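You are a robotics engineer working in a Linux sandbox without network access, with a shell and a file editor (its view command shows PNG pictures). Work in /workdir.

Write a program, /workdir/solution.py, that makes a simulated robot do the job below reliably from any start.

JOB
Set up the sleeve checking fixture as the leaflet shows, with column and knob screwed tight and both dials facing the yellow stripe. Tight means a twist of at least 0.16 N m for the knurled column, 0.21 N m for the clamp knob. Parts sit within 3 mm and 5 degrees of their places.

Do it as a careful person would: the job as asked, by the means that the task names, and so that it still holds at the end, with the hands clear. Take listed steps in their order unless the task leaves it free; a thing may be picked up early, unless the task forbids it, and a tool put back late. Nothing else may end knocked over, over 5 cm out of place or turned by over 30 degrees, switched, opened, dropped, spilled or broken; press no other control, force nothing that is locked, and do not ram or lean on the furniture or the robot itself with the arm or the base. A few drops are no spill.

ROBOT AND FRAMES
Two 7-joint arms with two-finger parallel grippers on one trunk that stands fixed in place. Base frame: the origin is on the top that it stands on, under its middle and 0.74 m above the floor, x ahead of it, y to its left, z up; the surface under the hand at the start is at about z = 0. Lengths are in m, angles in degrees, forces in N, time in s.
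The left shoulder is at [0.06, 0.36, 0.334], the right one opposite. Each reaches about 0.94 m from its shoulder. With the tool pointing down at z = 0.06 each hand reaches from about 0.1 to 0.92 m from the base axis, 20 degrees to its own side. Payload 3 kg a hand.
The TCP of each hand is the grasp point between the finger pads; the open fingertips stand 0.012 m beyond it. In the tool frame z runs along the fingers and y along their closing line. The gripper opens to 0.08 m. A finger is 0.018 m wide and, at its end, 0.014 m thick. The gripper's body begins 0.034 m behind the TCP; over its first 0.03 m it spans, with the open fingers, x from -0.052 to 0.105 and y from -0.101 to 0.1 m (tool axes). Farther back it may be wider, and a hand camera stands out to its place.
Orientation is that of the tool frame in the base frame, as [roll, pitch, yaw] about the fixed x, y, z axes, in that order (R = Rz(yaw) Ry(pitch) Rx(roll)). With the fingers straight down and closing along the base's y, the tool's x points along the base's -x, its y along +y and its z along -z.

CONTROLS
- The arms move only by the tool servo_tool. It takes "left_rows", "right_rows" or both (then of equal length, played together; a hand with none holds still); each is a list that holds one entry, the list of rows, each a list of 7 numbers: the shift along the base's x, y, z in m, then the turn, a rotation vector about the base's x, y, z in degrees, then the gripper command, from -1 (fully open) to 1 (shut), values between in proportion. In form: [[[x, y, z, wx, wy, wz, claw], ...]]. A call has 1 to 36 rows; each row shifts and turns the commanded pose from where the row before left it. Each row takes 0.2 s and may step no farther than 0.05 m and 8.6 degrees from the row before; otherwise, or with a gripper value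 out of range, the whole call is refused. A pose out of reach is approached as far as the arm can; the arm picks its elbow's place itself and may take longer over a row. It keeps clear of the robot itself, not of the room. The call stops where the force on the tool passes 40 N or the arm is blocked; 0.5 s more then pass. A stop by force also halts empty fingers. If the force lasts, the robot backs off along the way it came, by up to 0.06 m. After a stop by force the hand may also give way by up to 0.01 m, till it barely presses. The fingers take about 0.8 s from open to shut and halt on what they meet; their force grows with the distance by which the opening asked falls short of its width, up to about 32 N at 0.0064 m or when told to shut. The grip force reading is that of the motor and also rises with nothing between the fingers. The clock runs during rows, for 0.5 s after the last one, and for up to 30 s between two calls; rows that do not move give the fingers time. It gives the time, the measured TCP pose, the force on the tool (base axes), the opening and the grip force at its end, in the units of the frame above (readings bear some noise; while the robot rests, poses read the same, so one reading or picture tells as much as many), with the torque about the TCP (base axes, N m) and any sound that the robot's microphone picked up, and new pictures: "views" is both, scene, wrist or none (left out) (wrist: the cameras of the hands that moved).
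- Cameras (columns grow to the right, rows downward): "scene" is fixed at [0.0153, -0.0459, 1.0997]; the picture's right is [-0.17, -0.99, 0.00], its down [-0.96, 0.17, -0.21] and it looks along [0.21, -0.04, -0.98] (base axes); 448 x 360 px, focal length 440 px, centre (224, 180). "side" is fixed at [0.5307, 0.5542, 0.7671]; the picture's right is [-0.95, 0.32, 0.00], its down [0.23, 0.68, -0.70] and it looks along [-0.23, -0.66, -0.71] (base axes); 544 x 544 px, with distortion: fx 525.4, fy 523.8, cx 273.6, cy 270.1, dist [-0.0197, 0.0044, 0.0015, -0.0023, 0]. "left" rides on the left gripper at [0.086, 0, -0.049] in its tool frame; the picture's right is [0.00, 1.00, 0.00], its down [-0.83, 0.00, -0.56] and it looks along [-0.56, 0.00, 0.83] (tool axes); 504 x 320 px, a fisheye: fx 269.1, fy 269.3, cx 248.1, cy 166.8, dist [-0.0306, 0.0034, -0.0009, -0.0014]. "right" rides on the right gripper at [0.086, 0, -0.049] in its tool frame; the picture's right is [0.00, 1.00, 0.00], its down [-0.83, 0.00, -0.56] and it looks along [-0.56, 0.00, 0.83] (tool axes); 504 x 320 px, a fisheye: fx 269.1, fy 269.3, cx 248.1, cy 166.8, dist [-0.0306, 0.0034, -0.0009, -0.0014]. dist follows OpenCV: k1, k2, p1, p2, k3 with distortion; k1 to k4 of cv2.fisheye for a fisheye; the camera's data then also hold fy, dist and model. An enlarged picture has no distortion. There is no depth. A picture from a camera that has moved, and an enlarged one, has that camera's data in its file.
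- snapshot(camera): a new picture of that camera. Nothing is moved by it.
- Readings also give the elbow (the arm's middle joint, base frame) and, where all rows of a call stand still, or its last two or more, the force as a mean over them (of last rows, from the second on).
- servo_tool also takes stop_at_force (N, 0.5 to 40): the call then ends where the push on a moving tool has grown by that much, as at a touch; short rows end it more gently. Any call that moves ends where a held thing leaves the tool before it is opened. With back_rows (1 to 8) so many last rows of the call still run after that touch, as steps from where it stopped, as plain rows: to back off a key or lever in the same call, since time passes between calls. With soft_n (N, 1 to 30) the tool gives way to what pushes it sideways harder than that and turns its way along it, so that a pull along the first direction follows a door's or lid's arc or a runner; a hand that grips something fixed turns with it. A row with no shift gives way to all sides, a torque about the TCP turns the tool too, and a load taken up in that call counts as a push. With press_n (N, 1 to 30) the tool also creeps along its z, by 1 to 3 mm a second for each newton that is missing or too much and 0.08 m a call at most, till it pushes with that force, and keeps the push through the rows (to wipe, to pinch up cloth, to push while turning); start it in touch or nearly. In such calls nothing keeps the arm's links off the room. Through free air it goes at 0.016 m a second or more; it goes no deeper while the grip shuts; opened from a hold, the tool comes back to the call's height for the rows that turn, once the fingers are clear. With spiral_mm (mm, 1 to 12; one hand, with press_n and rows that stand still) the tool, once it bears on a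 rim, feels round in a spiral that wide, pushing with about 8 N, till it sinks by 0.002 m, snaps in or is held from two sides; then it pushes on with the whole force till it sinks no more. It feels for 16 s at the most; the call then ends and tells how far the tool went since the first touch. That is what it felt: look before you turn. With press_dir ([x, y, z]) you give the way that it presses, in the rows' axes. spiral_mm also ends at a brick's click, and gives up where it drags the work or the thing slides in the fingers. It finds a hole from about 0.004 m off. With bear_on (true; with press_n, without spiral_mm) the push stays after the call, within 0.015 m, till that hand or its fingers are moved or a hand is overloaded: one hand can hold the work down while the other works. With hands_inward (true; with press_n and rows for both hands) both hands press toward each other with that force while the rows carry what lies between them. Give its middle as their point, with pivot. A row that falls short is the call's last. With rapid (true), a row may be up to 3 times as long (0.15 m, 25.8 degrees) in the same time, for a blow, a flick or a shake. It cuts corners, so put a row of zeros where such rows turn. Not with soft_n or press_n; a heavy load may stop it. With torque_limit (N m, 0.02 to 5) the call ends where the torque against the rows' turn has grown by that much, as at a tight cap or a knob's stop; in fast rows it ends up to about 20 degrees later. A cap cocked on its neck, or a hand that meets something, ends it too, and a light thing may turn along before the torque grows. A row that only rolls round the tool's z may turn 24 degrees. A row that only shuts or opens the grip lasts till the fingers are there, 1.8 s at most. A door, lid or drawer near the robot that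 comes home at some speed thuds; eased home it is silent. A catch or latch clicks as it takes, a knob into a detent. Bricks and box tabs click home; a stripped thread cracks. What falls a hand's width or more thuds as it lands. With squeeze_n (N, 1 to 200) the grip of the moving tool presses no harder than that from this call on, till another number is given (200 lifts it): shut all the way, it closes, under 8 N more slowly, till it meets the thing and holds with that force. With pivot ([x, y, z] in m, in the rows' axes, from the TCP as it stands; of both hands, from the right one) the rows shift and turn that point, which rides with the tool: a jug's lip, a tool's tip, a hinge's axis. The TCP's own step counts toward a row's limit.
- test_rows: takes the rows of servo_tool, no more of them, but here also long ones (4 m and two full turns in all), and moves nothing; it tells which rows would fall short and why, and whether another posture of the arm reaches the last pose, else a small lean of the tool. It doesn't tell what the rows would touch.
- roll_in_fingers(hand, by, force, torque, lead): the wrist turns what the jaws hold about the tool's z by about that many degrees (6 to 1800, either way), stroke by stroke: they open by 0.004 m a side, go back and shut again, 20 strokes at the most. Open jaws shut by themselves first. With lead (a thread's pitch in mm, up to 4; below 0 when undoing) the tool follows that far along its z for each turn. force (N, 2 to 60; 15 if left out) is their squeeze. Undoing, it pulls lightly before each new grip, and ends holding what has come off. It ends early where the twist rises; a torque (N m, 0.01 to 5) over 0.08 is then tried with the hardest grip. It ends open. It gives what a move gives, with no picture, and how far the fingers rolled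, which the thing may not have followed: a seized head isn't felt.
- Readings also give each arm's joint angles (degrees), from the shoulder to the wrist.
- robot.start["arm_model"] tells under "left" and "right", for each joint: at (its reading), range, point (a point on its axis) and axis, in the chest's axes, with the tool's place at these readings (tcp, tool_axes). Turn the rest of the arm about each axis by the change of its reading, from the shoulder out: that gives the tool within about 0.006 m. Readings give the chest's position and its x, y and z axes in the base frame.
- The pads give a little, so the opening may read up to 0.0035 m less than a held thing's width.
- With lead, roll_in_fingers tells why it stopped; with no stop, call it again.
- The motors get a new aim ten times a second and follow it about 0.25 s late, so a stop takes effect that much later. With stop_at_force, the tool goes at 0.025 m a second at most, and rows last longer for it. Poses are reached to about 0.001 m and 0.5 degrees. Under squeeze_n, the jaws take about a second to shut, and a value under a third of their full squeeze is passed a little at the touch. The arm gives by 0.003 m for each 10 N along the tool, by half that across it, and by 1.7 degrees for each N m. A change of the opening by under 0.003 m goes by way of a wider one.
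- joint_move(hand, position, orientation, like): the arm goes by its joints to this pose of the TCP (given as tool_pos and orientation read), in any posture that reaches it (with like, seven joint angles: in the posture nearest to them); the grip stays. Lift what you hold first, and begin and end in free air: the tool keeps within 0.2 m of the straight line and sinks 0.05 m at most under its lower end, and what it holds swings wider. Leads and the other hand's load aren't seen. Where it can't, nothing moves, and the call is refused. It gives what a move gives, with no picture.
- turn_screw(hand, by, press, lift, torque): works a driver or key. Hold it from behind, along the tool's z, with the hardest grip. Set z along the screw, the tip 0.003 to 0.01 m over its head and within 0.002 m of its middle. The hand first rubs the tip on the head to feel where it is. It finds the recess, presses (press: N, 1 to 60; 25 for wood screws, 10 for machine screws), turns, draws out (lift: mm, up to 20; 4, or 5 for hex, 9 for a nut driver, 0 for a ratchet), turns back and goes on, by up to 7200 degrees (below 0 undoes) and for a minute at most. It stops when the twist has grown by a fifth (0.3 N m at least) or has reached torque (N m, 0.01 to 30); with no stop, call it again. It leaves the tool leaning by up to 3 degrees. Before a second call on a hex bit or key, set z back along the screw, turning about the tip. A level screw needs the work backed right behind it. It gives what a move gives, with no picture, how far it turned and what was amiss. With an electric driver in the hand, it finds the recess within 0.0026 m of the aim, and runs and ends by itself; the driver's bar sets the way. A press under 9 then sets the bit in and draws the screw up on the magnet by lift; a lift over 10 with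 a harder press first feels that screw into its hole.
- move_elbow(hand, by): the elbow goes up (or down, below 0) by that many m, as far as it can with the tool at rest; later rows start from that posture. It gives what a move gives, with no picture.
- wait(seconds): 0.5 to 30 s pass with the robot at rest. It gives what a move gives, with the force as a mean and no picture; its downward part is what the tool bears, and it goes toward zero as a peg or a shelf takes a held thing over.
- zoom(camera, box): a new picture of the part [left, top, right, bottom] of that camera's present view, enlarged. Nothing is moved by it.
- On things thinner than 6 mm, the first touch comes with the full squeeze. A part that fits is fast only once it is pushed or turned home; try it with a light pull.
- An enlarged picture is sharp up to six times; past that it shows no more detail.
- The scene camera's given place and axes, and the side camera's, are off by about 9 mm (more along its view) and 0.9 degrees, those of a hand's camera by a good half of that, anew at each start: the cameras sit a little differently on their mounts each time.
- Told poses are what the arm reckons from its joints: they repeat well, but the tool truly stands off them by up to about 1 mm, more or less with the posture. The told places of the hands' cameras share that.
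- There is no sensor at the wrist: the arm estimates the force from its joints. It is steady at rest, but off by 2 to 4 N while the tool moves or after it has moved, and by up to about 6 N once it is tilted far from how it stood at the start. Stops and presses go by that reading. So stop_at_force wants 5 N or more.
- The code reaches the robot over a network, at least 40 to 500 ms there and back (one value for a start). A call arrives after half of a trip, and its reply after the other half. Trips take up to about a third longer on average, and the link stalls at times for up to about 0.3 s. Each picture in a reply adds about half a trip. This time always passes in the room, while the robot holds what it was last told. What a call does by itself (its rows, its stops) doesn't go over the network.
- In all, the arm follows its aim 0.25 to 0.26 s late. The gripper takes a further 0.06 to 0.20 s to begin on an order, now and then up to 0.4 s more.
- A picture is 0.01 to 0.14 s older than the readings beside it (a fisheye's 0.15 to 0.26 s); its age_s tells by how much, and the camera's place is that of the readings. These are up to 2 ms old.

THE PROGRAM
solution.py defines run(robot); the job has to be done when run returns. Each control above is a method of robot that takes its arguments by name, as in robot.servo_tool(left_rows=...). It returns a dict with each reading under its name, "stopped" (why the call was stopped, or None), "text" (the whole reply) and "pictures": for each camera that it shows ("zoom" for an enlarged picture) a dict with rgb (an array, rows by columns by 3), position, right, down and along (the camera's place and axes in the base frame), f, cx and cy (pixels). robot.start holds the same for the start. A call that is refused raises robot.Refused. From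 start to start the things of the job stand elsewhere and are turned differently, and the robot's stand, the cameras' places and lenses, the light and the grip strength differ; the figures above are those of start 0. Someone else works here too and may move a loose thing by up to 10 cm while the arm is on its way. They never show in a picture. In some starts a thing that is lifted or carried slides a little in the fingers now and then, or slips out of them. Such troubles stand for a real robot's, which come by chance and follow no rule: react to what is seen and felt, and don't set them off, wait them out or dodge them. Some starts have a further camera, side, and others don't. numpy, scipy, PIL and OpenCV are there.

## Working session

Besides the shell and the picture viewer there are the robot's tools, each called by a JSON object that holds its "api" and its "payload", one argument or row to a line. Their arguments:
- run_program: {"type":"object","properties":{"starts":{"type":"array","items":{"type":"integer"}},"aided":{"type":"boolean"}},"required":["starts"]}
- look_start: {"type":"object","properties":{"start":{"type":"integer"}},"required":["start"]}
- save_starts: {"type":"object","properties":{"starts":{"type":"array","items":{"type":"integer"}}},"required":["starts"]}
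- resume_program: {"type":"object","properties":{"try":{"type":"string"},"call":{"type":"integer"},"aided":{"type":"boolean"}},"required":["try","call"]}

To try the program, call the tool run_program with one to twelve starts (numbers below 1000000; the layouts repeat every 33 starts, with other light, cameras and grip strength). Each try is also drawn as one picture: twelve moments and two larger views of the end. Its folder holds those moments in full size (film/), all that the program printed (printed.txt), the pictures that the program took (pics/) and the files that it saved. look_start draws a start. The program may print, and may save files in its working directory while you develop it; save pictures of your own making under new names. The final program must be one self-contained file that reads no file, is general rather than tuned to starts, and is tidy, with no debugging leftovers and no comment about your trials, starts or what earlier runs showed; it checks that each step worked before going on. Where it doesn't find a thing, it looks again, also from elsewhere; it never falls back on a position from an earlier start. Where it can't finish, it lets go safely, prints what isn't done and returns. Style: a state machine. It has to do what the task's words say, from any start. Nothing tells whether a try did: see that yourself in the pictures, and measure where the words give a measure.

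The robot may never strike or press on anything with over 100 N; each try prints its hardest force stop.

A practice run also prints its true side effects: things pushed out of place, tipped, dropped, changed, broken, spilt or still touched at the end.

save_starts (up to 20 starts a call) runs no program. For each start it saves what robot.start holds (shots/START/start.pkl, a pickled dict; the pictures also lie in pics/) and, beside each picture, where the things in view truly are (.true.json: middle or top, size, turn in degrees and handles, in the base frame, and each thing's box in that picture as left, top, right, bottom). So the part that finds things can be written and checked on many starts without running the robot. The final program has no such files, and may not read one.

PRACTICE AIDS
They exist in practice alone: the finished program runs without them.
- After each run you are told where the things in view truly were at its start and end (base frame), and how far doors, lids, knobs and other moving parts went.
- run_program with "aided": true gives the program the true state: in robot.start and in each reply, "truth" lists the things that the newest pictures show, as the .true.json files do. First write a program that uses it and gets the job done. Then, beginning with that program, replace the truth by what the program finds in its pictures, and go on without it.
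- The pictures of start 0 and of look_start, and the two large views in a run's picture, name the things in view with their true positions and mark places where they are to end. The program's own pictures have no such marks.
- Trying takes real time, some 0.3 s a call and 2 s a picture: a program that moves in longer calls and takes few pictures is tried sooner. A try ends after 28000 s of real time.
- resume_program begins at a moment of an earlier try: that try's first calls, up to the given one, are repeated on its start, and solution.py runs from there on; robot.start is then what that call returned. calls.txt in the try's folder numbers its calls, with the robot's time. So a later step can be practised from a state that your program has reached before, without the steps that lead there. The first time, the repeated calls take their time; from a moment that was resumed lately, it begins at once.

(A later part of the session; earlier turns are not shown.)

```bash
cd /workdir && cat src/c_arm.py src/d_vision.py
```

```text
# ---------------------------------------------------------------- arm kinematics

EASY_POSTURE = np.radians([0, -10, 0, 120, 0, 50, -30])
JOINT_MARGIN = np.radians(5)
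FULL_OPENING = 80 * MM
TOOL_DOWN = np.diag([-1.0, 1.0, -1.0])
PALM = [box((-23, 23), (-101, 101), (-100, -34)), box((-32, 32), (-70, 70), (-100, -42)),
        box((-54, -30), (-18, 18), (-84, -47)), box((30, 96), (-8, 8), (-95, -62)),
        box((76, 117), (-15, 15), (-91, -50))]
WRIST_BALLS = MM * np.array([(0, 0, -135, 55), (0, 0, -200, 58), (0, 0, -245, 52)])
HAND_BALLS = MM * np.array([(0, 0, -5, 22), (0, 42, -8, 26), (0, -42, -8, 26), (0, 0, -68, 50), (0, 66, -66, 46),
                            (0, -66, -66, 46), (52, 0, -76, 24), (96, 0, -70, 26)])


def fingers(opening):
    inner = opening / 2 / MM
    return [box((-half, half), side * np.array([inner + near, inner + far]), zs) for side in (-1, 1)
            for half, near, far, zs in ((9, 0, 14.5, (-6, 12)), (10.5, 2, 20, (-20, -6)), (10.5, 2, 26, (-36, -20)))]


class Arm:
    """Forward and inverse kinematics, for many postures at once."""

    def __init__(self, model, chest):
        self.at = np.radians(model["at"])
        self.low, self.high = np.radians(model["range"]).T
        self.points = np.array(model["point"]) + chest
        self.axes = unit(model["axis"])
        tool_axes = np.array(model["tool_axes"])
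        self.tool = pose(np.array(model["tcp"]) + chest, axes(tool_axes[2], tool_axes[0]))
        self.cross = np.array([np.cross(np.eye(3), a) for a in self.axes])

    def chain(self, q):
        """Joint points, joint axes and tool pose of postures q (n by 7)."""
        n = len(q)
        R, p = np.tile(np.eye(3), (n, 1, 1)), np.zeros((n, 3))
        points, directions = np.empty((n, 7, 3)), np.empty((n, 7, 3))
        for j in range(7):
            points[:, j] = R @ self.points[j] + p
            directions[:, j] = R @ self.axes[j]
            a, K = (q[:, j] - self.at[j])[:, None, None], self.cross[j]
            R = R @ (np.eye(3) + np.sin(a) * K + (1 - np.cos(a)) * (K @ K))
            p = points[:, j] - R @ self.points[j]
        T = np.tile(np.eye(4), (n, 1, 1))
        T[:, :3, :3] = R @ self.tool[:3, :3]
        T[:, :3, 3] = R @ self.tool[:3, 3] + p
        return points, directions, T

    def solve(self, goals, q, rounds=40, ease=0.15):
        """Postures near q that reach the goal poses, and which of them do."""
        q = np.array(q, float)
        low, high = self.low + JOINT_MARGIN, self.high - JOINT_MARGIN
        for k in range(rounds + 1):
            points, directions, T = self.chain(q)
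            spin = rotation_vector(goals[:, :3, :3] @ T[:, :3, :3].transpose(0, 2, 1))
            error = np.hstack([goals[:, :3, 3] - T[:, :3, 3], 0.25 * spin])
            if k == rounds:
                return q, np.linalg.norm(error, axis=1) < 1 * MM
            J = np.concatenate([np.cross(directions, T[:, None, :3, 3] - points), 0.25 * directions], axis=2)
            free = np.where((q <= low) | (q >= high), 0.05, 1.0) if k % 4 else np.ones_like(q)
            drift = -free * self.strain_slope(q) * (ease if k < rounds - 6 else 0)
            rest = error - np.einsum("nji,nj->ni", J, drift)
            A = np.einsum("nji,nj,njk->nik", J, free, J) + 2e-4 * np.eye(6)
            step = drift + free * np.einsum("nji,ni->nj", J, np.linalg.solve(A, rest[..., None])[..., 0])
            step *= np.minimum(1, 0.4 / (np.abs(step).max(axis=1, keepdims=True) + 1e-9))
            q = np.clip(q + step, low, high)

    def strain(self, q):
        """How awkward postures are: elbow off to the side, joints near their ends."""
        near = np.maximum(0, 1 - np.minimum(q - self.low, self.high - q) / 0.5)
        return 0.5 * q[:, 2] ** 2 + 0.25 * q[:, 4] ** 2 + 2 * (near ** 2).sum(axis=1)

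    def strain_slope(self, q):
        slope = 8 * (np.maximum(0, 1 - (self.high - q) / 0.5) - np.maximum(0, 1 - (q - self.low) / 0.5))
        return np.clip(slope + q * [0, 0, 1, 0, 0.5, 0, 0], -2, 2)

    def seeds(self, goals):
        """Starting postures for each goal: facing it, the last joint either way round."""
        away = goals[:, :2, 3] - self.points[0, :2]
        q = np.tile(EASY_POSTURE, (len(goals), 1))
        q[:, 0] = np.clip(np.arctan2(away[:, 1], away[:, 0]) * self.axes[0, 2], -2.5, 2.5)
        result = []
        for roll, wrist in ((-2.6, 0), (-0.8, 0), (1.0, 0), (-1.8, 1.3), (0.3, 1.3), (-1.8, -1.3), (0.3, -1.3)):
            q[:, 6], q[:, 4] = roll, wrist
            result.append(q.copy())
        for roll, wrist in ((-2.0, 2.2), (1.0, 2.2), (-2.5, -2.2), (0.3, -2.2)):
            q[:, 1], q[:, 3], q[:, 4], q[:, 5], q[:, 6] = 0.3, 2.8, wrist, 0.0, roll
            result.append(q.copy())
        return np.stack(result, axis=1)

    def postures(self, goals):
        """For each goal pose, several postures and their strain (infinite where it is missed)."""
        seeds = self.seeds(goals)
        n, k = seeds.shape[:2]
        q, reached = self.solve(np.repeat(goals, k, axis=0), seeds.reshape(-1, 7))
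        return q.reshape(n, k, 7), np.where(reached, self.strain(q), np.inf).reshape(n, k)

    def balls(self, q, carried=np.zeros((0, 4))):
        """Centres and radii of balls that cover the arm from the elbow on, and those that the tool carries."""
        points, directions, T = self.chain(q)
        elbow, wrist, bulge = points[:, 3], points[:, 4], 0.07 * directions[:, 5]
        links = [points[:, 2], elbow, (2 * elbow + wrist) / 3, (elbow + 2 * wrist) / 3, wrist, wrist + bulge,
                 wrist - bulge]
        on_tool = np.vstack([WRIST_BALLS, carried])
        return (np.concatenate([np.stack(links, axis=1), apply_all(T, on_tool[:, :3])], axis=1),
                np.r_[0.1, 0.11, 0.1, 0.1, 0.065, 0.06, 0.06, on_tool[:, 3]])

    def links(self, q):
        points, directions, T = (value[0] for value in self.chain(q[None]))
        return [rod(points[1] - 0.085 * directions[1], points[1] + 0.085 * directions[1], 0.07),
                rod(points[1], points[2], 0.085), rod(points[2], points[3], 0.1), rod(points[3], points[4], 0.085),
                rod(points[4] - 0.06 * directions[5], points[4] + 0.06 * directions[5], 0.06),
                rod(apply(T, -0.14 * Z), apply(T, -0.23 * Z), 0.055)]

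    def stand(self):
        """The foot and the column on it."""
        x, y, z = self.points[0] / MM
        return [cylinder(76, (0, 140), (x, y)), box((x - 160, x - 20), (y - 96, y + 96), (0, 110)),
                cylinder(68, (140, z + 60), (x, y))]


# ---------------------------------------------------------------- pictures

DIRECTIONS = 8
VIEW_ERROR = 1.0 * MM
WOOD, PALE, DARK, BRASS, ORANGE, RED, BLUE, GREEN, GLARE = range(9)
COLOURS = {"wood": [WOOD], "pale": [PALE], "dark": [DARK], "grey": [PALE, DARK], "brass": [BRASS],
           "orange": [ORANGE], "red": [RED], "blue": [BLUE], "green": [GREEN]}


def camera_pose(data):
    return pose(data["position"], axes(data["along"], data["right"]))


def tints(rgb):
    """Red over green, green over blue, and brightness, as logarithms."""
    r, g, b = cv2.split(np.log(cv2.GaussianBlur(rgb.astype(np.float32), (0, 0), 1.2) + 8))
    return cv2.merge([r - g, g - b, (r + g + b) / 3])


@dataclass
class Calibration:
    """How a camera truly sits on its mount, how far its arm stands off its readings, and how wood looks to it."""
    mount_fix: np.ndarray = field(default_factory=lambda: np.eye(4))
    offset: np.ndarray = field(default_factory=lambda: np.zeros(3))
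    wood: np.ndarray = field(default_factory=lambda: np.array([0.28, 0.35, 4.7]))

    def learn_wood(self, pictures):
        samples = np.vstack([tints(picture.rgb)[::8, ::8].reshape(-1, 3) for picture in pictures])
        for window in (0.16, 0.1, 0.07):
            like_wood = samples[(np.abs(samples - self.wood)[:, :2] < window).all(axis=1)]
            if len(like_wood) > 500:
                self.wood = np.median(like_wood, axis=0)


class Picture:
    """An enlarged picture of a hand camera. Its blockers are the parts of the robot at that moment."""

    def __init__(self, data, calibration, blockers=()):
        self.rgb = np.asarray(data["rgb"])
        self.f, self.centre = data["f"], np.array([data["cx"], data["cy"]]) - 0.5
        self.size = np.array(self.rgb.shape[1::-1])
        self.told, self.calibration = camera_pose(data), calibration
        self.blockers = [solid for solid in blockers if solid.gap(self.told[:3, 3]) > 20 * MM]
        self.correction, self.doubt = np.zeros(3), VIEW_ERROR
        self.find_edges()

    @property
    def camera(self):
        return shifted(self.told @ self.calibration.mount_fix, self.calibration.offset + self.correction)

    @property
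    def eye(self):
        return self.camera[:3, 3]

    @cached_property
    def colours(self):
        """The colour class of each pixel, judged against the wood."""
        u, v, light = cv2.split(tints(self.rgb) - self.calibration.wood.astype(np.float32))
        rules = [((u < -0.5) & (v < -0.55), BLUE), ((u > 0.28) & (v < 0.2), RED), ((u < -0.33) & (v > -0.17), GREEN),
                 ((v > 0.16) & (u - 0.2 * v > 0.11), ORANGE), (v - np.maximum(u, -0.1) > 0.15, BRASS),
                 (self.rgb.max(axis=2) > 250, GLARE), (u + v > -0.24, WOOD), (light < -0.25, DARK)]
        return np.select(*zip(*rules), PALE).astype(np.uint8)

    def project(self, points):
        """Pixels and depths of points."""
        camera = self.camera
        p = (points - camera[:3, 3]) @ camera[:3, :3]
        depth = np.maximum(p[..., 2], 1e-3)
        return self.f * p[..., :2] / depth[..., None] + self.centre, depth

    def inside(self, pixels, border=3):
        column, row = pixels[..., 0], pixels[..., 1]
        return (column >= border) & (row >= border) & (column < self.size[0] - border) & (row < self.size[1] - border)

    def index(self, pixels):
        at = np.clip(np.rint(pixels), 0, self.size - 1).astype(int)
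        return at[..., 1], at[..., 0]

    def on_level(self, pixels, height):
        """Where the rays through these pixels meet a level plane."""
        flat = (np.asarray(pixels, float) - self.centre) / self.f
        rays = np.concatenate([flat, np.ones_like(flat[..., :1])], axis=-1) @ self.camera[:3, :3].T
        return self.eye + rays * ((height - self.eye[2]) / np.minimum(rays[..., 2:], -0.05))

    def shows(self, points, blockers=()):
        """Which points lie in the picture with nothing in front of them."""
        shown = self.inside(self.project(points)[0])
        if shown.any():
            near = points[shown]
            centre = near.mean(axis=0)
            radius = np.linalg.norm(near - centre, axis=1).max()
            hidden = np.zeros(len(near), bool)
            for solid in in_the_way([*self.blockers, *blockers], centre, radius, self.eye):
                hidden |= solid.hides(near, self.eye) & (solid.gap(near) > 0)
            shown[shown] = ~hidden
        return shown

    def find_edges(self):
        """Finds thin edges and tables, for each pixel and direction, the nearest of them."""
        r, g, b = cv2.split(cv2.GaussianBlur(self.rgb.astype(np.float32), (0, 0), 1.1))
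        channels = cv2.merge([(r + g + b) / 3, 1.3 * (r - g), g - b])
        light = cv2.GaussianBlur(channels[..., 0], (0, 0), 7) + 25
        dx, dy = (cv2.Sobel(channels, cv2.CV_32F, i, 1 - i, scale=1 / 8) for i in (1, 0))
        xx, yy, xy = (dx * dx).sum(axis=2), (dy * dy).sum(axis=2), (dx * dy).sum(axis=2)
        across = 0.5 * np.arctan2(2 * xy, xx - yy)
        strength = np.sqrt((xx + yy + np.hypot(xx - yy, 2 * xy)) / 2) / light
        cols, rows = np.meshgrid(*(np.arange(n, dtype=np.float32) for n in self.size))
        c, s = np.cos(across), np.sin(across)
        before, after = (cv2.remap(strength, cols + k * c, rows + k * s, cv2.INTER_LINEAR) for k in (-1, 1))
        ridge = (strength >= before) & (strength > after) & (strength > max(0.009, 3.2 * np.median(strength)))
        _, labels, stats, _ = cv2.connectedComponentsWithStats(ridge.astype(np.uint8))
        ridge &= stats[labels, cv2.CC_STAT_AREA] >= 5
        offset = 0.5 * (before - after)[ridge] / (before + after - 2 * strength)[ridge]
        self.edge_normals = np.column_stack([c[ridge], s[ridge]])
        self.edges = np.column_stack([cols[ridge], rows[ridge]]) + offset[:, None] * self.edge_normals
        self.edge_table = np.vstack([[-1e4, -1e4], self.edges])
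        self.claimed = np.zeros(len(self.edge_table), bool)
        self.nearest = np.zeros((DIRECTIONS, *ridge.shape), np.uint16)
        for k in range(DIRECTIONS):
            alike = ridge & (np.cos(2 * (across - k * np.pi / DIRECTIONS)) > 0.68)
            if alike.any():
                _, labels = cv2.distanceTransformWithLabels((~alike).astype(np.uint8), cv2.DIST_L2, 3,
                                                            labelType=cv2.DIST_LABEL_PIXEL)
                self.nearest[k] = np.r_[0, np.flatnonzero(alike[ridge]) + 1][labels]

    def claim(self, shape, T):
        """Marks the edges that this thing accounts for, so that they aren't taken for a loose part."""
        if self.inside(self.project(apply(T, shape.points))[0]).sum() < 20:
            return
        fit = Fit(shape, [T], [self], spread=FIXED, samples=400).refine(2, 1)
        points, directions, weight = (values[0] for values in fit.edges_in(0, len(shape.points)))
        lines = np.zeros(self.rgb.shape[:2], np.uint8)
        ends = points[weight > 0, None] + 1.7 * MM * directions[weight > 0, None] * [[-1], [1]]
        pixels, depth = self.project(apply(fit.as_seen(0)[0], ends))
        if len(pixels):
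            cv2.polylines(lines, np.rint(pixels).astype(np.int32), False, 1, int(2 + MM * self.f / depth.mean()))
            self.claimed[1:] |= lines[self.index(self.edges)] > 0

    def match(self, points, directions, loose):
        """For model edges, in m: how far the nearest like edge is, its offset across, and that offset's direction."""
        R = self.camera[:3, :3]
        pixels, depth = self.project(points)
        flat = (pixels - self.centre) / self.f
        d = directions @ R
        normal = unit((d[..., :2] - flat * d[..., 2:])[..., ::-1] * [-1, 1])
        k = np.rint(np.arctan2(normal[..., 1], normal[..., 0]) * DIRECTIONS / np.pi).astype(int) % DIRECTIONS
        nearest = self.nearest[(k, *self.index(pixels))]
        miss = self.edge_table[nearest * ~(loose & self.claimed[nearest])] - pixels
        across = dot(miss, normal)
        away = np.maximum(np.abs(across), np.sqrt(dot(miss, miss)) - 0.7)
        slope = np.concatenate([normal, -dot(normal, flat)[..., None]], axis=-1)
        return away * depth / self.f, across * depth / self.f, slope @ R.T


def in_the_way(solids, centre, radius, eye):
    """The solids that may come between the eye and a ball."""
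    if not solids:
        return []
    line = np.linspace(centre, eye, 16)
    reach = np.linspace(radius, 0, 16) + distance(centre, eye) / 30
    middles = np.array([solid.pose[:3, 3] for solid in solids])
    sizes = np.linalg.norm([solid.half for solid in solids], axis=1)
    close = (np.linalg.norm(middles[:, None] - line, axis=2) < reach + sizes[:, None]).any(axis=1)
    return [solid for solid, near in zip(solids, close) if near and (solid.gap(line) < reach).any()]


# ---------------------------------------------------------------- fitting shapes to pictures

EDGE_ERROR = 0.14 * MM
FREE = (20, 20, 8, 30, 30, 30)
LEVEL = (20, 20, 0.02, 0.01, 0.01, 30)
FIXED = (0.02, 0.02, 0.02, 0.01, 0.01, 0.01)


class Fit:
    """Draws many guesses of a shape's pose onto the pictures' edges at once.

    spread tells how far the truth may lie from a guess, in mm and degrees along and about the axes
    of frame. Each picture may be off as a whole by a little; that shift is fitted too.
    """

    def __init__(self, shape, guesses, pictures, blockers=(), spread=FREE, frame=np.eye(3), samples=120):
        self.shape, self.pictures, self.blockers, self.samples = shape, list(pictures), list(blockers), samples
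        self.guesses = np.array(guesses)
        self.poses = self.guesses.copy()
        self.shifts = np.zeros((len(self.poses), len(self.pictures), 3))
        spread = np.r_[np.multiply(spread[:3], MM), np.radians(spread[3:])]
        both = np.kron(np.eye(2), frame)
        self.trust = both @ np.diag(spread ** -2.0) @ both.T

    def middles(self, poses):
        return poses[:, :3, :3] @ self.shape.middle + poses[:, :3, 3]

    def as_seen(self, k):
        poses = self.poses.copy()
        poses[:, :3, 3] += self.shifts[:, k]
        return poses

    def local_eye(self, k):
        return np.einsum("hji,hj->hi", self.poses[:, :3, :3], self.pictures[k].eye - self.poses[:, :3, 3])

    def edges_in(self, k, count):
        """Edge samples that picture k should show of each pose, and their weights; all of them would sum to 1."""
        shape, eye = self.shape, self.local_eye(k)
        one, other = (eye @ n.T > dot(shape.points, n) for n in (shape.one, shape.other))
        weight = np.where(one != other, 1.0, one * shape.crease)
        chosen = np.argsort(weight == 0, axis=1, kind="stable")[:, :min(count, (weight > 0).sum(axis=1).max() + 1)]
        weight, points = np.take_along_axis(weight, chosen, axis=1), shape.points[chosen]
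        weight[shape.hides_own(points, eye[:, None])] = 0
        weight /= weight.sum(axis=1, keepdims=True) + 1e-9
        return points, shape.directions[chosen], weight * self.pictures[k].shows(apply_all(self.as_seen(k), points),
                                                                                 self.blockers)

    def match(self, k, points, directions):
        world = apply_all(self.as_seen(k), points)
        return world, *self.pictures[k].match(world, apply_all(self.poses, directions, False), self.shape.loose)

    def pixel_size(self, k):
        return np.linalg.norm(self.middles(self.poses) - self.pictures[k].eye, axis=1)[:, None] / self.pictures[k].f

    def refine(self, *reaches):
        """reaches are the distances in mm over which edges pull, stage by stage."""
        for reach in reaches:
            samples = [self.edges_in(k, self.samples) for k in range(len(self.pictures))]
            for _ in range(3):
                self.step(samples, reach * MM)
        return self

    def step(self, samples, reach):
        middles = self.middles(self.poses)
        back = np.hstack([self.middles(self.guesses) - middles,
                          rotation_vector(self.guesses[:, :3, :3] @ self.poses[:, :3, :3].transpose(0, 2, 1))])
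        damping = np.diag(np.r_[np.ones(3), np.full(3, self.shape.radius ** 2)]) * 0.3 / reach ** 2
        A, b = np.tile(self.trust + damping, (len(middles), 1, 1)), back @ self.trust
        eliminated = []
        for k, (points, directions, weight) in enumerate(samples):
            world, away, across, slope = self.match(k, points, directions)
            J = np.concatenate([slope, np.cross(world - middles[:, None], slope)], axis=-1)
            weight = weight / (1 + away ** 2 / (reach ** 2 + self.pixel_size(k) ** 2)) ** 2 / EDGE_ERROR ** 2
            H = (J * weight[..., None]).transpose(0, 2, 1) @ J
            g = np.einsum("hnk,hn->hk", J, weight * across)
            firmness = self.pictures[k].doubt ** -2
            give = np.linalg.inv(H[:, :3, :3] + firmness * np.eye(3))
            own = (give @ (g[:, :3] - firmness * self.shifts[:, k])[..., None])[..., 0]
            A += H - H[:, :, :3] @ give @ H[:, :3]
            b += g - (H[:, :, :3] @ own[..., None])[..., 0]
            eliminated.append((own, give @ H[:, :3]))
        step = np.linalg.solve(A, b[..., None])
        for k, (own, coupling) in enumerate(eliminated):
            self.shifts[:, k] += own - (coupling @ step)[..., 0]
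        self.poses[:, :3, :3] = Rotation.from_rotvec(step[:, 3:, 0]).as_matrix() @ self.poses[:, :3, :3]
        self.poses[:, :3, 3] = middles + step[:, :3, 0] - self.poses[:, :3, :3] @ self.shape.middle

    def edge_scores(self, slack=2.5 * MM):
        """For each pose: the share of its visible edges that is found, and how many whole views that rests on."""
        found, seen = np.zeros((2, len(self.poses)))
        for k in range(len(self.pictures)):
            points, directions, weight = self.edges_in(k, 2 * self.samples)
            away = self.match(k, points, directions)[1]
            close = np.exp(-0.5 * away ** 2 / (self.pixel_size(k) ** 2 + (0.2 * MM) ** 2))
            found += (weight * close).sum(axis=1) / (1 + (np.linalg.norm(self.shifts[:, k], axis=1) / slack) ** 4)
            seen += weight.sum(axis=1)
        return found / (seen + 0.15), seen

    def colour_scores(self):
        """For each pose: the share of its visible faces that has the right colour."""
        right, seen = np.full((2, len(self.poses)), 1e-3)
        for k, picture in enumerate(self.pictures):
            eye = self.local_eye(k)[:, None]
            for colour, (points, normals) in self.shape.patches.items():
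                facing = dot(unit(eye - points), normals)
                local = np.broadcast_to(points, (len(eye), *points.shape))
                world = apply_all(self.as_seen(k), local)
                classes = picture.colours[picture.index(picture.project(world)[0])]
                weight = facing * ((facing > 0.3) & ~self.shape.hides_own(local, eye) & (classes != GLARE)
                                   & picture.shows(world, self.blockers))
                right += (weight * np.isin(classes, COLOURS[colour])).sum(axis=1)
                seen += weight.sum(axis=1)
        return right / seen

    def scores(self, slack=2.5 * MM):
        on_its_head = self.poses[:, 2, 2] < -0.7
        return self.edge_scores(slack)[0] * np.minimum(1.0, 0.2 + self.colour_scores()) * (1 - 0.07 * on_its_head)

    def keep(self, count, slack=2.5 * MM):
        """Keeps the best poses, best first."""
        self.score = self.scores(slack)
        best = np.argsort(-self.score)[:count]
        self.guesses, self.poses, self.shifts, self.score = (
            values[best] for values in (self.guesses, self.poses, self.shifts, self.score))
        return self
```

```bash
cd /workdir && cat src/f_hand.py src/g_cell.py
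```

```text
# ---------------------------------------------------------------- moving a hand

TRAVEL_MARGIN = 0.02
AIM_BELOW_AXIS = 10


class Setback(Exception):
    """A move did not go as planned; the job takes stock and tries again."""


class Slip(Setback):
    def __init__(self, thing, place):
        super().__init__(f"the {thing.kind} slipped out of the fingers")
        self.thing, self.place = thing, place


def loaded_hand(shape, hold):
    """Balls that cover the hand and a part that it holds."""
    return np.vstack([HAND_BALLS, np.column_stack([apply(hold, shape.balls[:, :3]), shape.balls[:, 3]])])


class Hand:
    """One arm with its gripper and camera."""

    def __init__(self, name, robot, readings):
        self.name, self.robot, self.readings = name, robot, readings
        self.arm = Arm(readings["arm_model"][name], np.array(readings["chest position"]))
        camera = robot.start["pictures"][name]
        self.calibration = Calibration()
        self.mount = inverse(self.tool) @ camera_pose(camera)
        self.lens = camera["f"], np.array([camera["cx"], camera["cy"]]), np.array(camera["rgb"].shape[1::-1])
        self.asked_opening = self.opening
        self.held, self.hold, self.held_width = None, None, 0.0

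    def reading(self, name):
        return self.readings[f"{self.name}_{name}"]

    @property
    def tool(self):
        rotation = Rotation.from_euler("xyz", self.reading("orientation"), degrees=True)
        return pose(self.reading("tool_pos") + self.calibration.offset, rotation.as_matrix())

    @property
    def posture(self):
        return np.radians(self.reading("joint angles"))

    @property
    def opening(self):
        return self.reading("finger_gap")

    def solids(self):
        return self.arm.links(self.posture) + [solid.moved(self.tool) for solid in PALM + fingers(self.opening)]

    def call(self, control, **arguments):
        reply = getattr(self.robot, control)(**arguments)
        self.readings.update(reply)
        if self.held and ("left the tool" in (reply["stopped"] or "") or self.opening < self.held_width - 6 * MM):
            lost, self.held = self.held, None
            raise Slip(lost, self.tool[:3, 3])
        return reply

    def play(self, steps, **options):
        """Plays rows of shifts and turns with the opening last asked for."""
        claw = float(np.clip(1 - 2 * self.asked_opening / FULL_OPENING, -1, 1))
        rows = [[*map(float, step), claw] for step in steps]
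        return self.call("servo_tool", **{f"{self.name}_rows": [rows]}, **options)

    def slide(self, goal, stride=0.03, twist=7.0, **options):
        """Moves the tool straight toward a pose; returns why it was stopped, if it was."""
        here = self.tool
        way = np.r_[goal[:3, 3] - here[:3, 3], np.degrees(rotation_vector(goal[:3, :3] @ here[:3, :3].T))]
        count = int(max(np.linalg.norm(way[:3]) / stride, np.linalg.norm(way[3:]) / twist)) + 1
        for done in range(0, count, 36):
            stopped = self.play([way / count] * min(36, count - done), **options)["stopped"]
            if stopped:
                return stopped
        return None

    def creep(self, goal, force=14):
        """Slides slowly through what should be free air."""
        stopped = self.slide(goal, stop_at_force=force)
        if stopped or not self.at(goal):
            raise Setback(f"the {self.name} hand was held up: {stopped}")

    def at(self, goal, shift=3 * MM, degrees=2.5):
        miss = inverse(goal) @ self.tool
        return np.linalg.norm(miss[:3, 3]) < shift and np.linalg.norm(rotation_vector(miss[:3, :3])) < np.radians(degrees)

    def set_opening(self, opening, **options):
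        self.asked_opening = opening
        self.play([np.zeros(6)], **options)

    def swing(self, q):
        """Goes to a posture by the joints."""
        goal = self.arm.chain(q[None])[2][0]
        orientation = Rotation.from_matrix(goal[:3, :3]).as_euler("xyz", degrees=True)
        try:
            reply = self.call("joint_move", hand=self.name, position=goal[:3, 3].tolist(),
                              orientation=orientation.tolist(), like=np.degrees(q).tolist())
        except self.robot.Refused as refusal:
            raise Setback(f"the {self.name} arm finds no way: {refusal}") from None
        if reply["stopped"] or not self.at(goal, 10 * MM, 5):
            raise Setback(f"the {self.name} arm did not arrive: {reply['stopped']}")

    def carried_balls(self):
        return HAND_BALLS if self.held is None else loaded_hand(self.held.shape, self.hold)

    def room(self, q, solids):
        """The least gap between the solids and the arm, for each of these postures."""
        return clearance(solids, *self.arm.balls(q, self.carried_balls()))

    def route(self, goal, solids):
        """Postures to go through on a free way to the goal posture, or None."""
        start = self.posture
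        along = np.linspace(0, 1, 17)[:, None]
        tight = np.minimum(self.room(np.array([start, goal]), solids) - 5 * MM, TRAVEL_MARGIN)

        def free(one, other, at_one, at_other):
            need = np.interp(along[:, 0], [0, 0.3, 0.7, 1], [at_one, TRAVEL_MARGIN, TRAVEL_MARGIN, at_other])
            return (self.room(one + along * (other - one), solids) > need).all()

        if free(start, goal, *tight):
            return [goal]
        random = np.random.default_rng(0)
        vias = start + random.uniform(0, 1, (300, 1)) * (goal - start)
        vias += random.normal(size=(300, 7)) * random.uniform(0.1, 0.8, (300, 1))
        vias = np.clip(vias, self.arm.low + JOINT_MARGIN, self.arm.high - JOINT_MARGIN)
        vias = vias[self.room(vias, solids) > TRAVEL_MARGIN]
        for via in sorted(vias, key=lambda q: distance(start, q) + distance(q, goal)):
            if free(start, via, tight[0], TRAVEL_MARGIN) and free(via, goal, TRAVEL_MARGIN, tight[1]):
                return [via, goal]
        return None

    def follow(self, route):
        """Goes through the postures in legs so short that the tool keeps near a straight line."""
        along = np.linspace(0, 1, 9)[:, None]
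        ahead = list(route)
        while ahead:
            start = self.posture
            path = self.arm.chain(start + along * (ahead[0] - start))[2][:, :3, 3]
            off_line = np.linalg.norm(path - (path[0] + along * (path[-1] - path[0])), axis=1).max()
            if off_line > 0.12 or path[:, 2].min() < path[[0, -1], 2].min() - 0.03:
                ahead.insert(0, (start + ahead[0]) / 2)
            else:
                self.swing(ahead.pop(0))

    def viewing_pose(self, target, span, yaw, elevation):
        """The tool pose from which the camera sees the target at this distance, heading and angle of dip."""
        ray = self.mount[:3, :3] @ turn(X, -AIM_BELOW_AXIS) @ Z
        rotation = turn(Z, yaw) @ turn(Y, elevation - 90 + angle(ray, Z)) @ TOOL_DOWN
        return pose(target - rotation @ (span * ray + self.mount[:3, 3]), rotation)

    def picture(self, target, radius, blockers):
        """An enlarged picture of a ball round the target, once the arm has come to rest."""
        self.call("wait", seconds=0.5)
        f, centre, size = self.lens
        p = apply(inverse(self.tool @ self.mount @ self.calibration.mount_fix), target)
        half = np.clip(f * np.arctan(radius / np.linalg.norm(p)), 42, size.min() / 2)
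        middle = np.clip(centre + f * np.radians(angle(p, Z)) * unit(p[:2]), half, size - half)
        reply = self.robot.zoom(camera=self.name, box=np.rint([*middle - half, *middle + half]).astype(int).tolist())
        return Picture(reply["pictures"]["zoom"], self.calibration, blockers)


# ---------------------------------------------------------------- the work cell

TABLE = box((-300, 1200), (-1000, 1000), (-100, 0))
CAMERA_POLE = [cylinder(55, (0, 110), (-10, 0)), box((-70, 60), (-35, 35), (60, 110)), cylinder(30, (0, 1100), (-15, 0))]
CLUTTER = box((-300, 1200), (-1000, 1000), (-100, 105))
UNEXPLORED = [box((440, 1200), (-1000, 1000), (0, 270)), box((660, 1200), (-1000, 1000), (0, 1200))]


@dataclass(eq=False)
class Thing:
    kind: str
    pose: np.ndarray
    score: float = 0.0
    fitted: bool = False
    mishaps: int = 0

    @property
    def shape(self):
        return SHAPES[self.kind]

    @property
    def middle(self):
        return apply(self.pose, self.shape.middle)

    def solids(self):
        return self.shape.placed(self.pose)


class Cell:
    """Both arms and all that is known of the table. One arm works while the other is parked."""

    def __init__(self, robot):
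        readings = dict(robot.start)
        self.hands = [Hand(name, robot, readings) for name in ("left", "right")]
        self.things, self.outline = [], None
        self.fixed = [TABLE, *CAMERA_POLE, *(solid for hand in self.hands for solid in hand.arm.stand())]
        self.parking = {hand: self.parking_posture(hand) for hand in self.hands}

    @staticmethod
    def parking_posture(hand):
        foot = hand.arm.points[0] * [1, 1, 0]
        outward = 25 * np.sign(foot[1])
        q, strain = hand.arm.postures(pose(foot + 0.33 * heading(outward) + 0.45 * Z, turn(Z, outward) @ TOOL_DOWN)[None])
        return q[0, strain.argmin()]

    def other(self, hand):
        return self.hands[hand is self.hands[0]]

    def of_kind(self, *kinds):
        return [thing for thing in self.things if thing.kind in kinds]

    def loose_parts(self):
        return [thing for thing in self.things if thing.shape.loose and not thing.fitted]

    def on_table(self, point, margin=5 * MM):
        return cv2.pointPolygonTest(self.outline, (float(point[0]), float(point[1])), True) > margin

    def solids(self, but=()):
        """The things on the table and the robot's fixed parts."""
        held = [hand.held for hand in self.hands]
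        return self.fixed + [solid for thing in self.things if thing not in but and thing not in held
                             for solid in thing.solids()]

    def bounds(self):
        """The room behind the leaflet is out of bounds."""
        for leaflet in self.of_kind("leaflet"):
            return [box(((leaflet.middle[0] + 0.11) / MM, 1200), (-1000, 1000), (0, 1200))]
        return UNEXPLORED

    def obstacles(self, hand, but=()):
        """All that this hand must keep off once the other one is parked."""
        other = self.other(hand)
        parked = self.parking[other]
        tool = other.arm.chain(parked[None])[2][0]
        return (self.solids(but) + self.bounds() + other.arm.links(parked)
                + [solid.moved(tool) for solid in PALM + fingers(FULL_OPENING)])

    def is_parked(self, hand):
        return np.abs(hand.posture - self.parking[hand]).max() < 0.2

    def park(self, hand):
        if not self.is_parked(hand):
            self.go(hand, self.parking[hand], self.solids() + self.bounds() + self.other(hand).solids())

    def travel(self, hand, q):
        self.park(self.other(hand))
        self.go(hand, q, self.obstacles(hand))

    @staticmethod
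    def go(hand, q, obstacles):
        route = hand.route(q, obstacles + [CLUTTER])
        if route is None:
            raise Setback(f"no free way for the {hand.name} arm")
        hand.follow(route)

    def picture(self, hand, target, radius):
        picture = hand.picture(target, radius, [solid for each in self.hands for solid in each.solids()])
        self.explain(picture)
        return picture

    def explain(self, picture):
        for board in self.of_kind("pin block", "parts board"):
            picture.claim(board.shape, board.pose)

    def viewpoints(self, hand, target, span, elevations, apart_from, subject):
        """Postures from which this hand sees the target, each with its cost."""
        choices = list(itertools.product(range(0, 360, 30), elevations))
        tools = np.array([hand.viewing_pose(target, span, yaw, elevation) for yaw, elevation in choices])
        eyes = (tools @ hand.mount)[:, :3, 3]
        costs = np.array([2.5 * elevations.index(elevation) for _, elevation in choices])
        for picture in apart_from:
            costs += [0.3 * max(0.0, 40 - angle(eye - target, picture.eye - target)) for eye in eyes]
        obstacles = self.obstacles(hand, but=[subject])
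        spots = target + 0.012 * np.array([X, Y, -X, -Y]) + 0.004 * Z
        for solid in obstacles:
            costs += 3 * (solid.hides(spots, eyes[:, None]) & (solid.gap(spots) > 0)).sum(axis=1)
        q, strain = hand.arm.postures(tools)
        costs = costs[:, None] + strain + 0.6 * np.abs(q - hand.posture).max(axis=2) + 1.5 * self.is_parked(hand)
        q, costs = q.reshape(-1, 7), costs.ravel()
        costs[hand.room(q, obstacles + [CLUTTER]) < TRAVEL_MARGIN] = np.inf
        best = costs.reshape(strain.shape).argmin(axis=1) + strain.shape[1] * np.arange(len(tools))
        return [(costs[k], hand, q[k]) for k in best if np.isfinite(costs[k])]

    def look(self, target, radius, span=0.28, elevations=(80, 62), apart_from=(), subject=None, hands=None):
        """A picture of the target from the best free viewpoint; the first elevations are preferred."""
        hands = hands or [hand for hand in self.hands if distance(target, hand.arm.points[0]) < 1.0]
        views = []
        for extra in (0, 1, 2):
            views += [(cost + 2 * extra, hand, q) for each in hands for cost, hand, q in
                      self.viewpoints(each, target, span + 0.08 * extra, elevations, apart_from, subject)]
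            views.sort(key=lambda view: view[0])
            if views and views[0][0] < 6 + 2 * extra:
                break
        for _, hand, q in views[:6]:
            try:
                self.travel(hand, q)
            except Setback:
                continue
            return self.picture(hand, target, radius)
        return None

    def rise(self):
        """Takes both hands straight up, clear of the table, and parks them."""
        for hand in self.hands:
            hand.slide(shifted(hand.tool, Z * max(0.0, 0.36 - hand.tool[2, 3])))
        for hand in sorted(self.hands, key=lambda each: distance(each.posture, self.parking[each])):
            self.park(hand)
```

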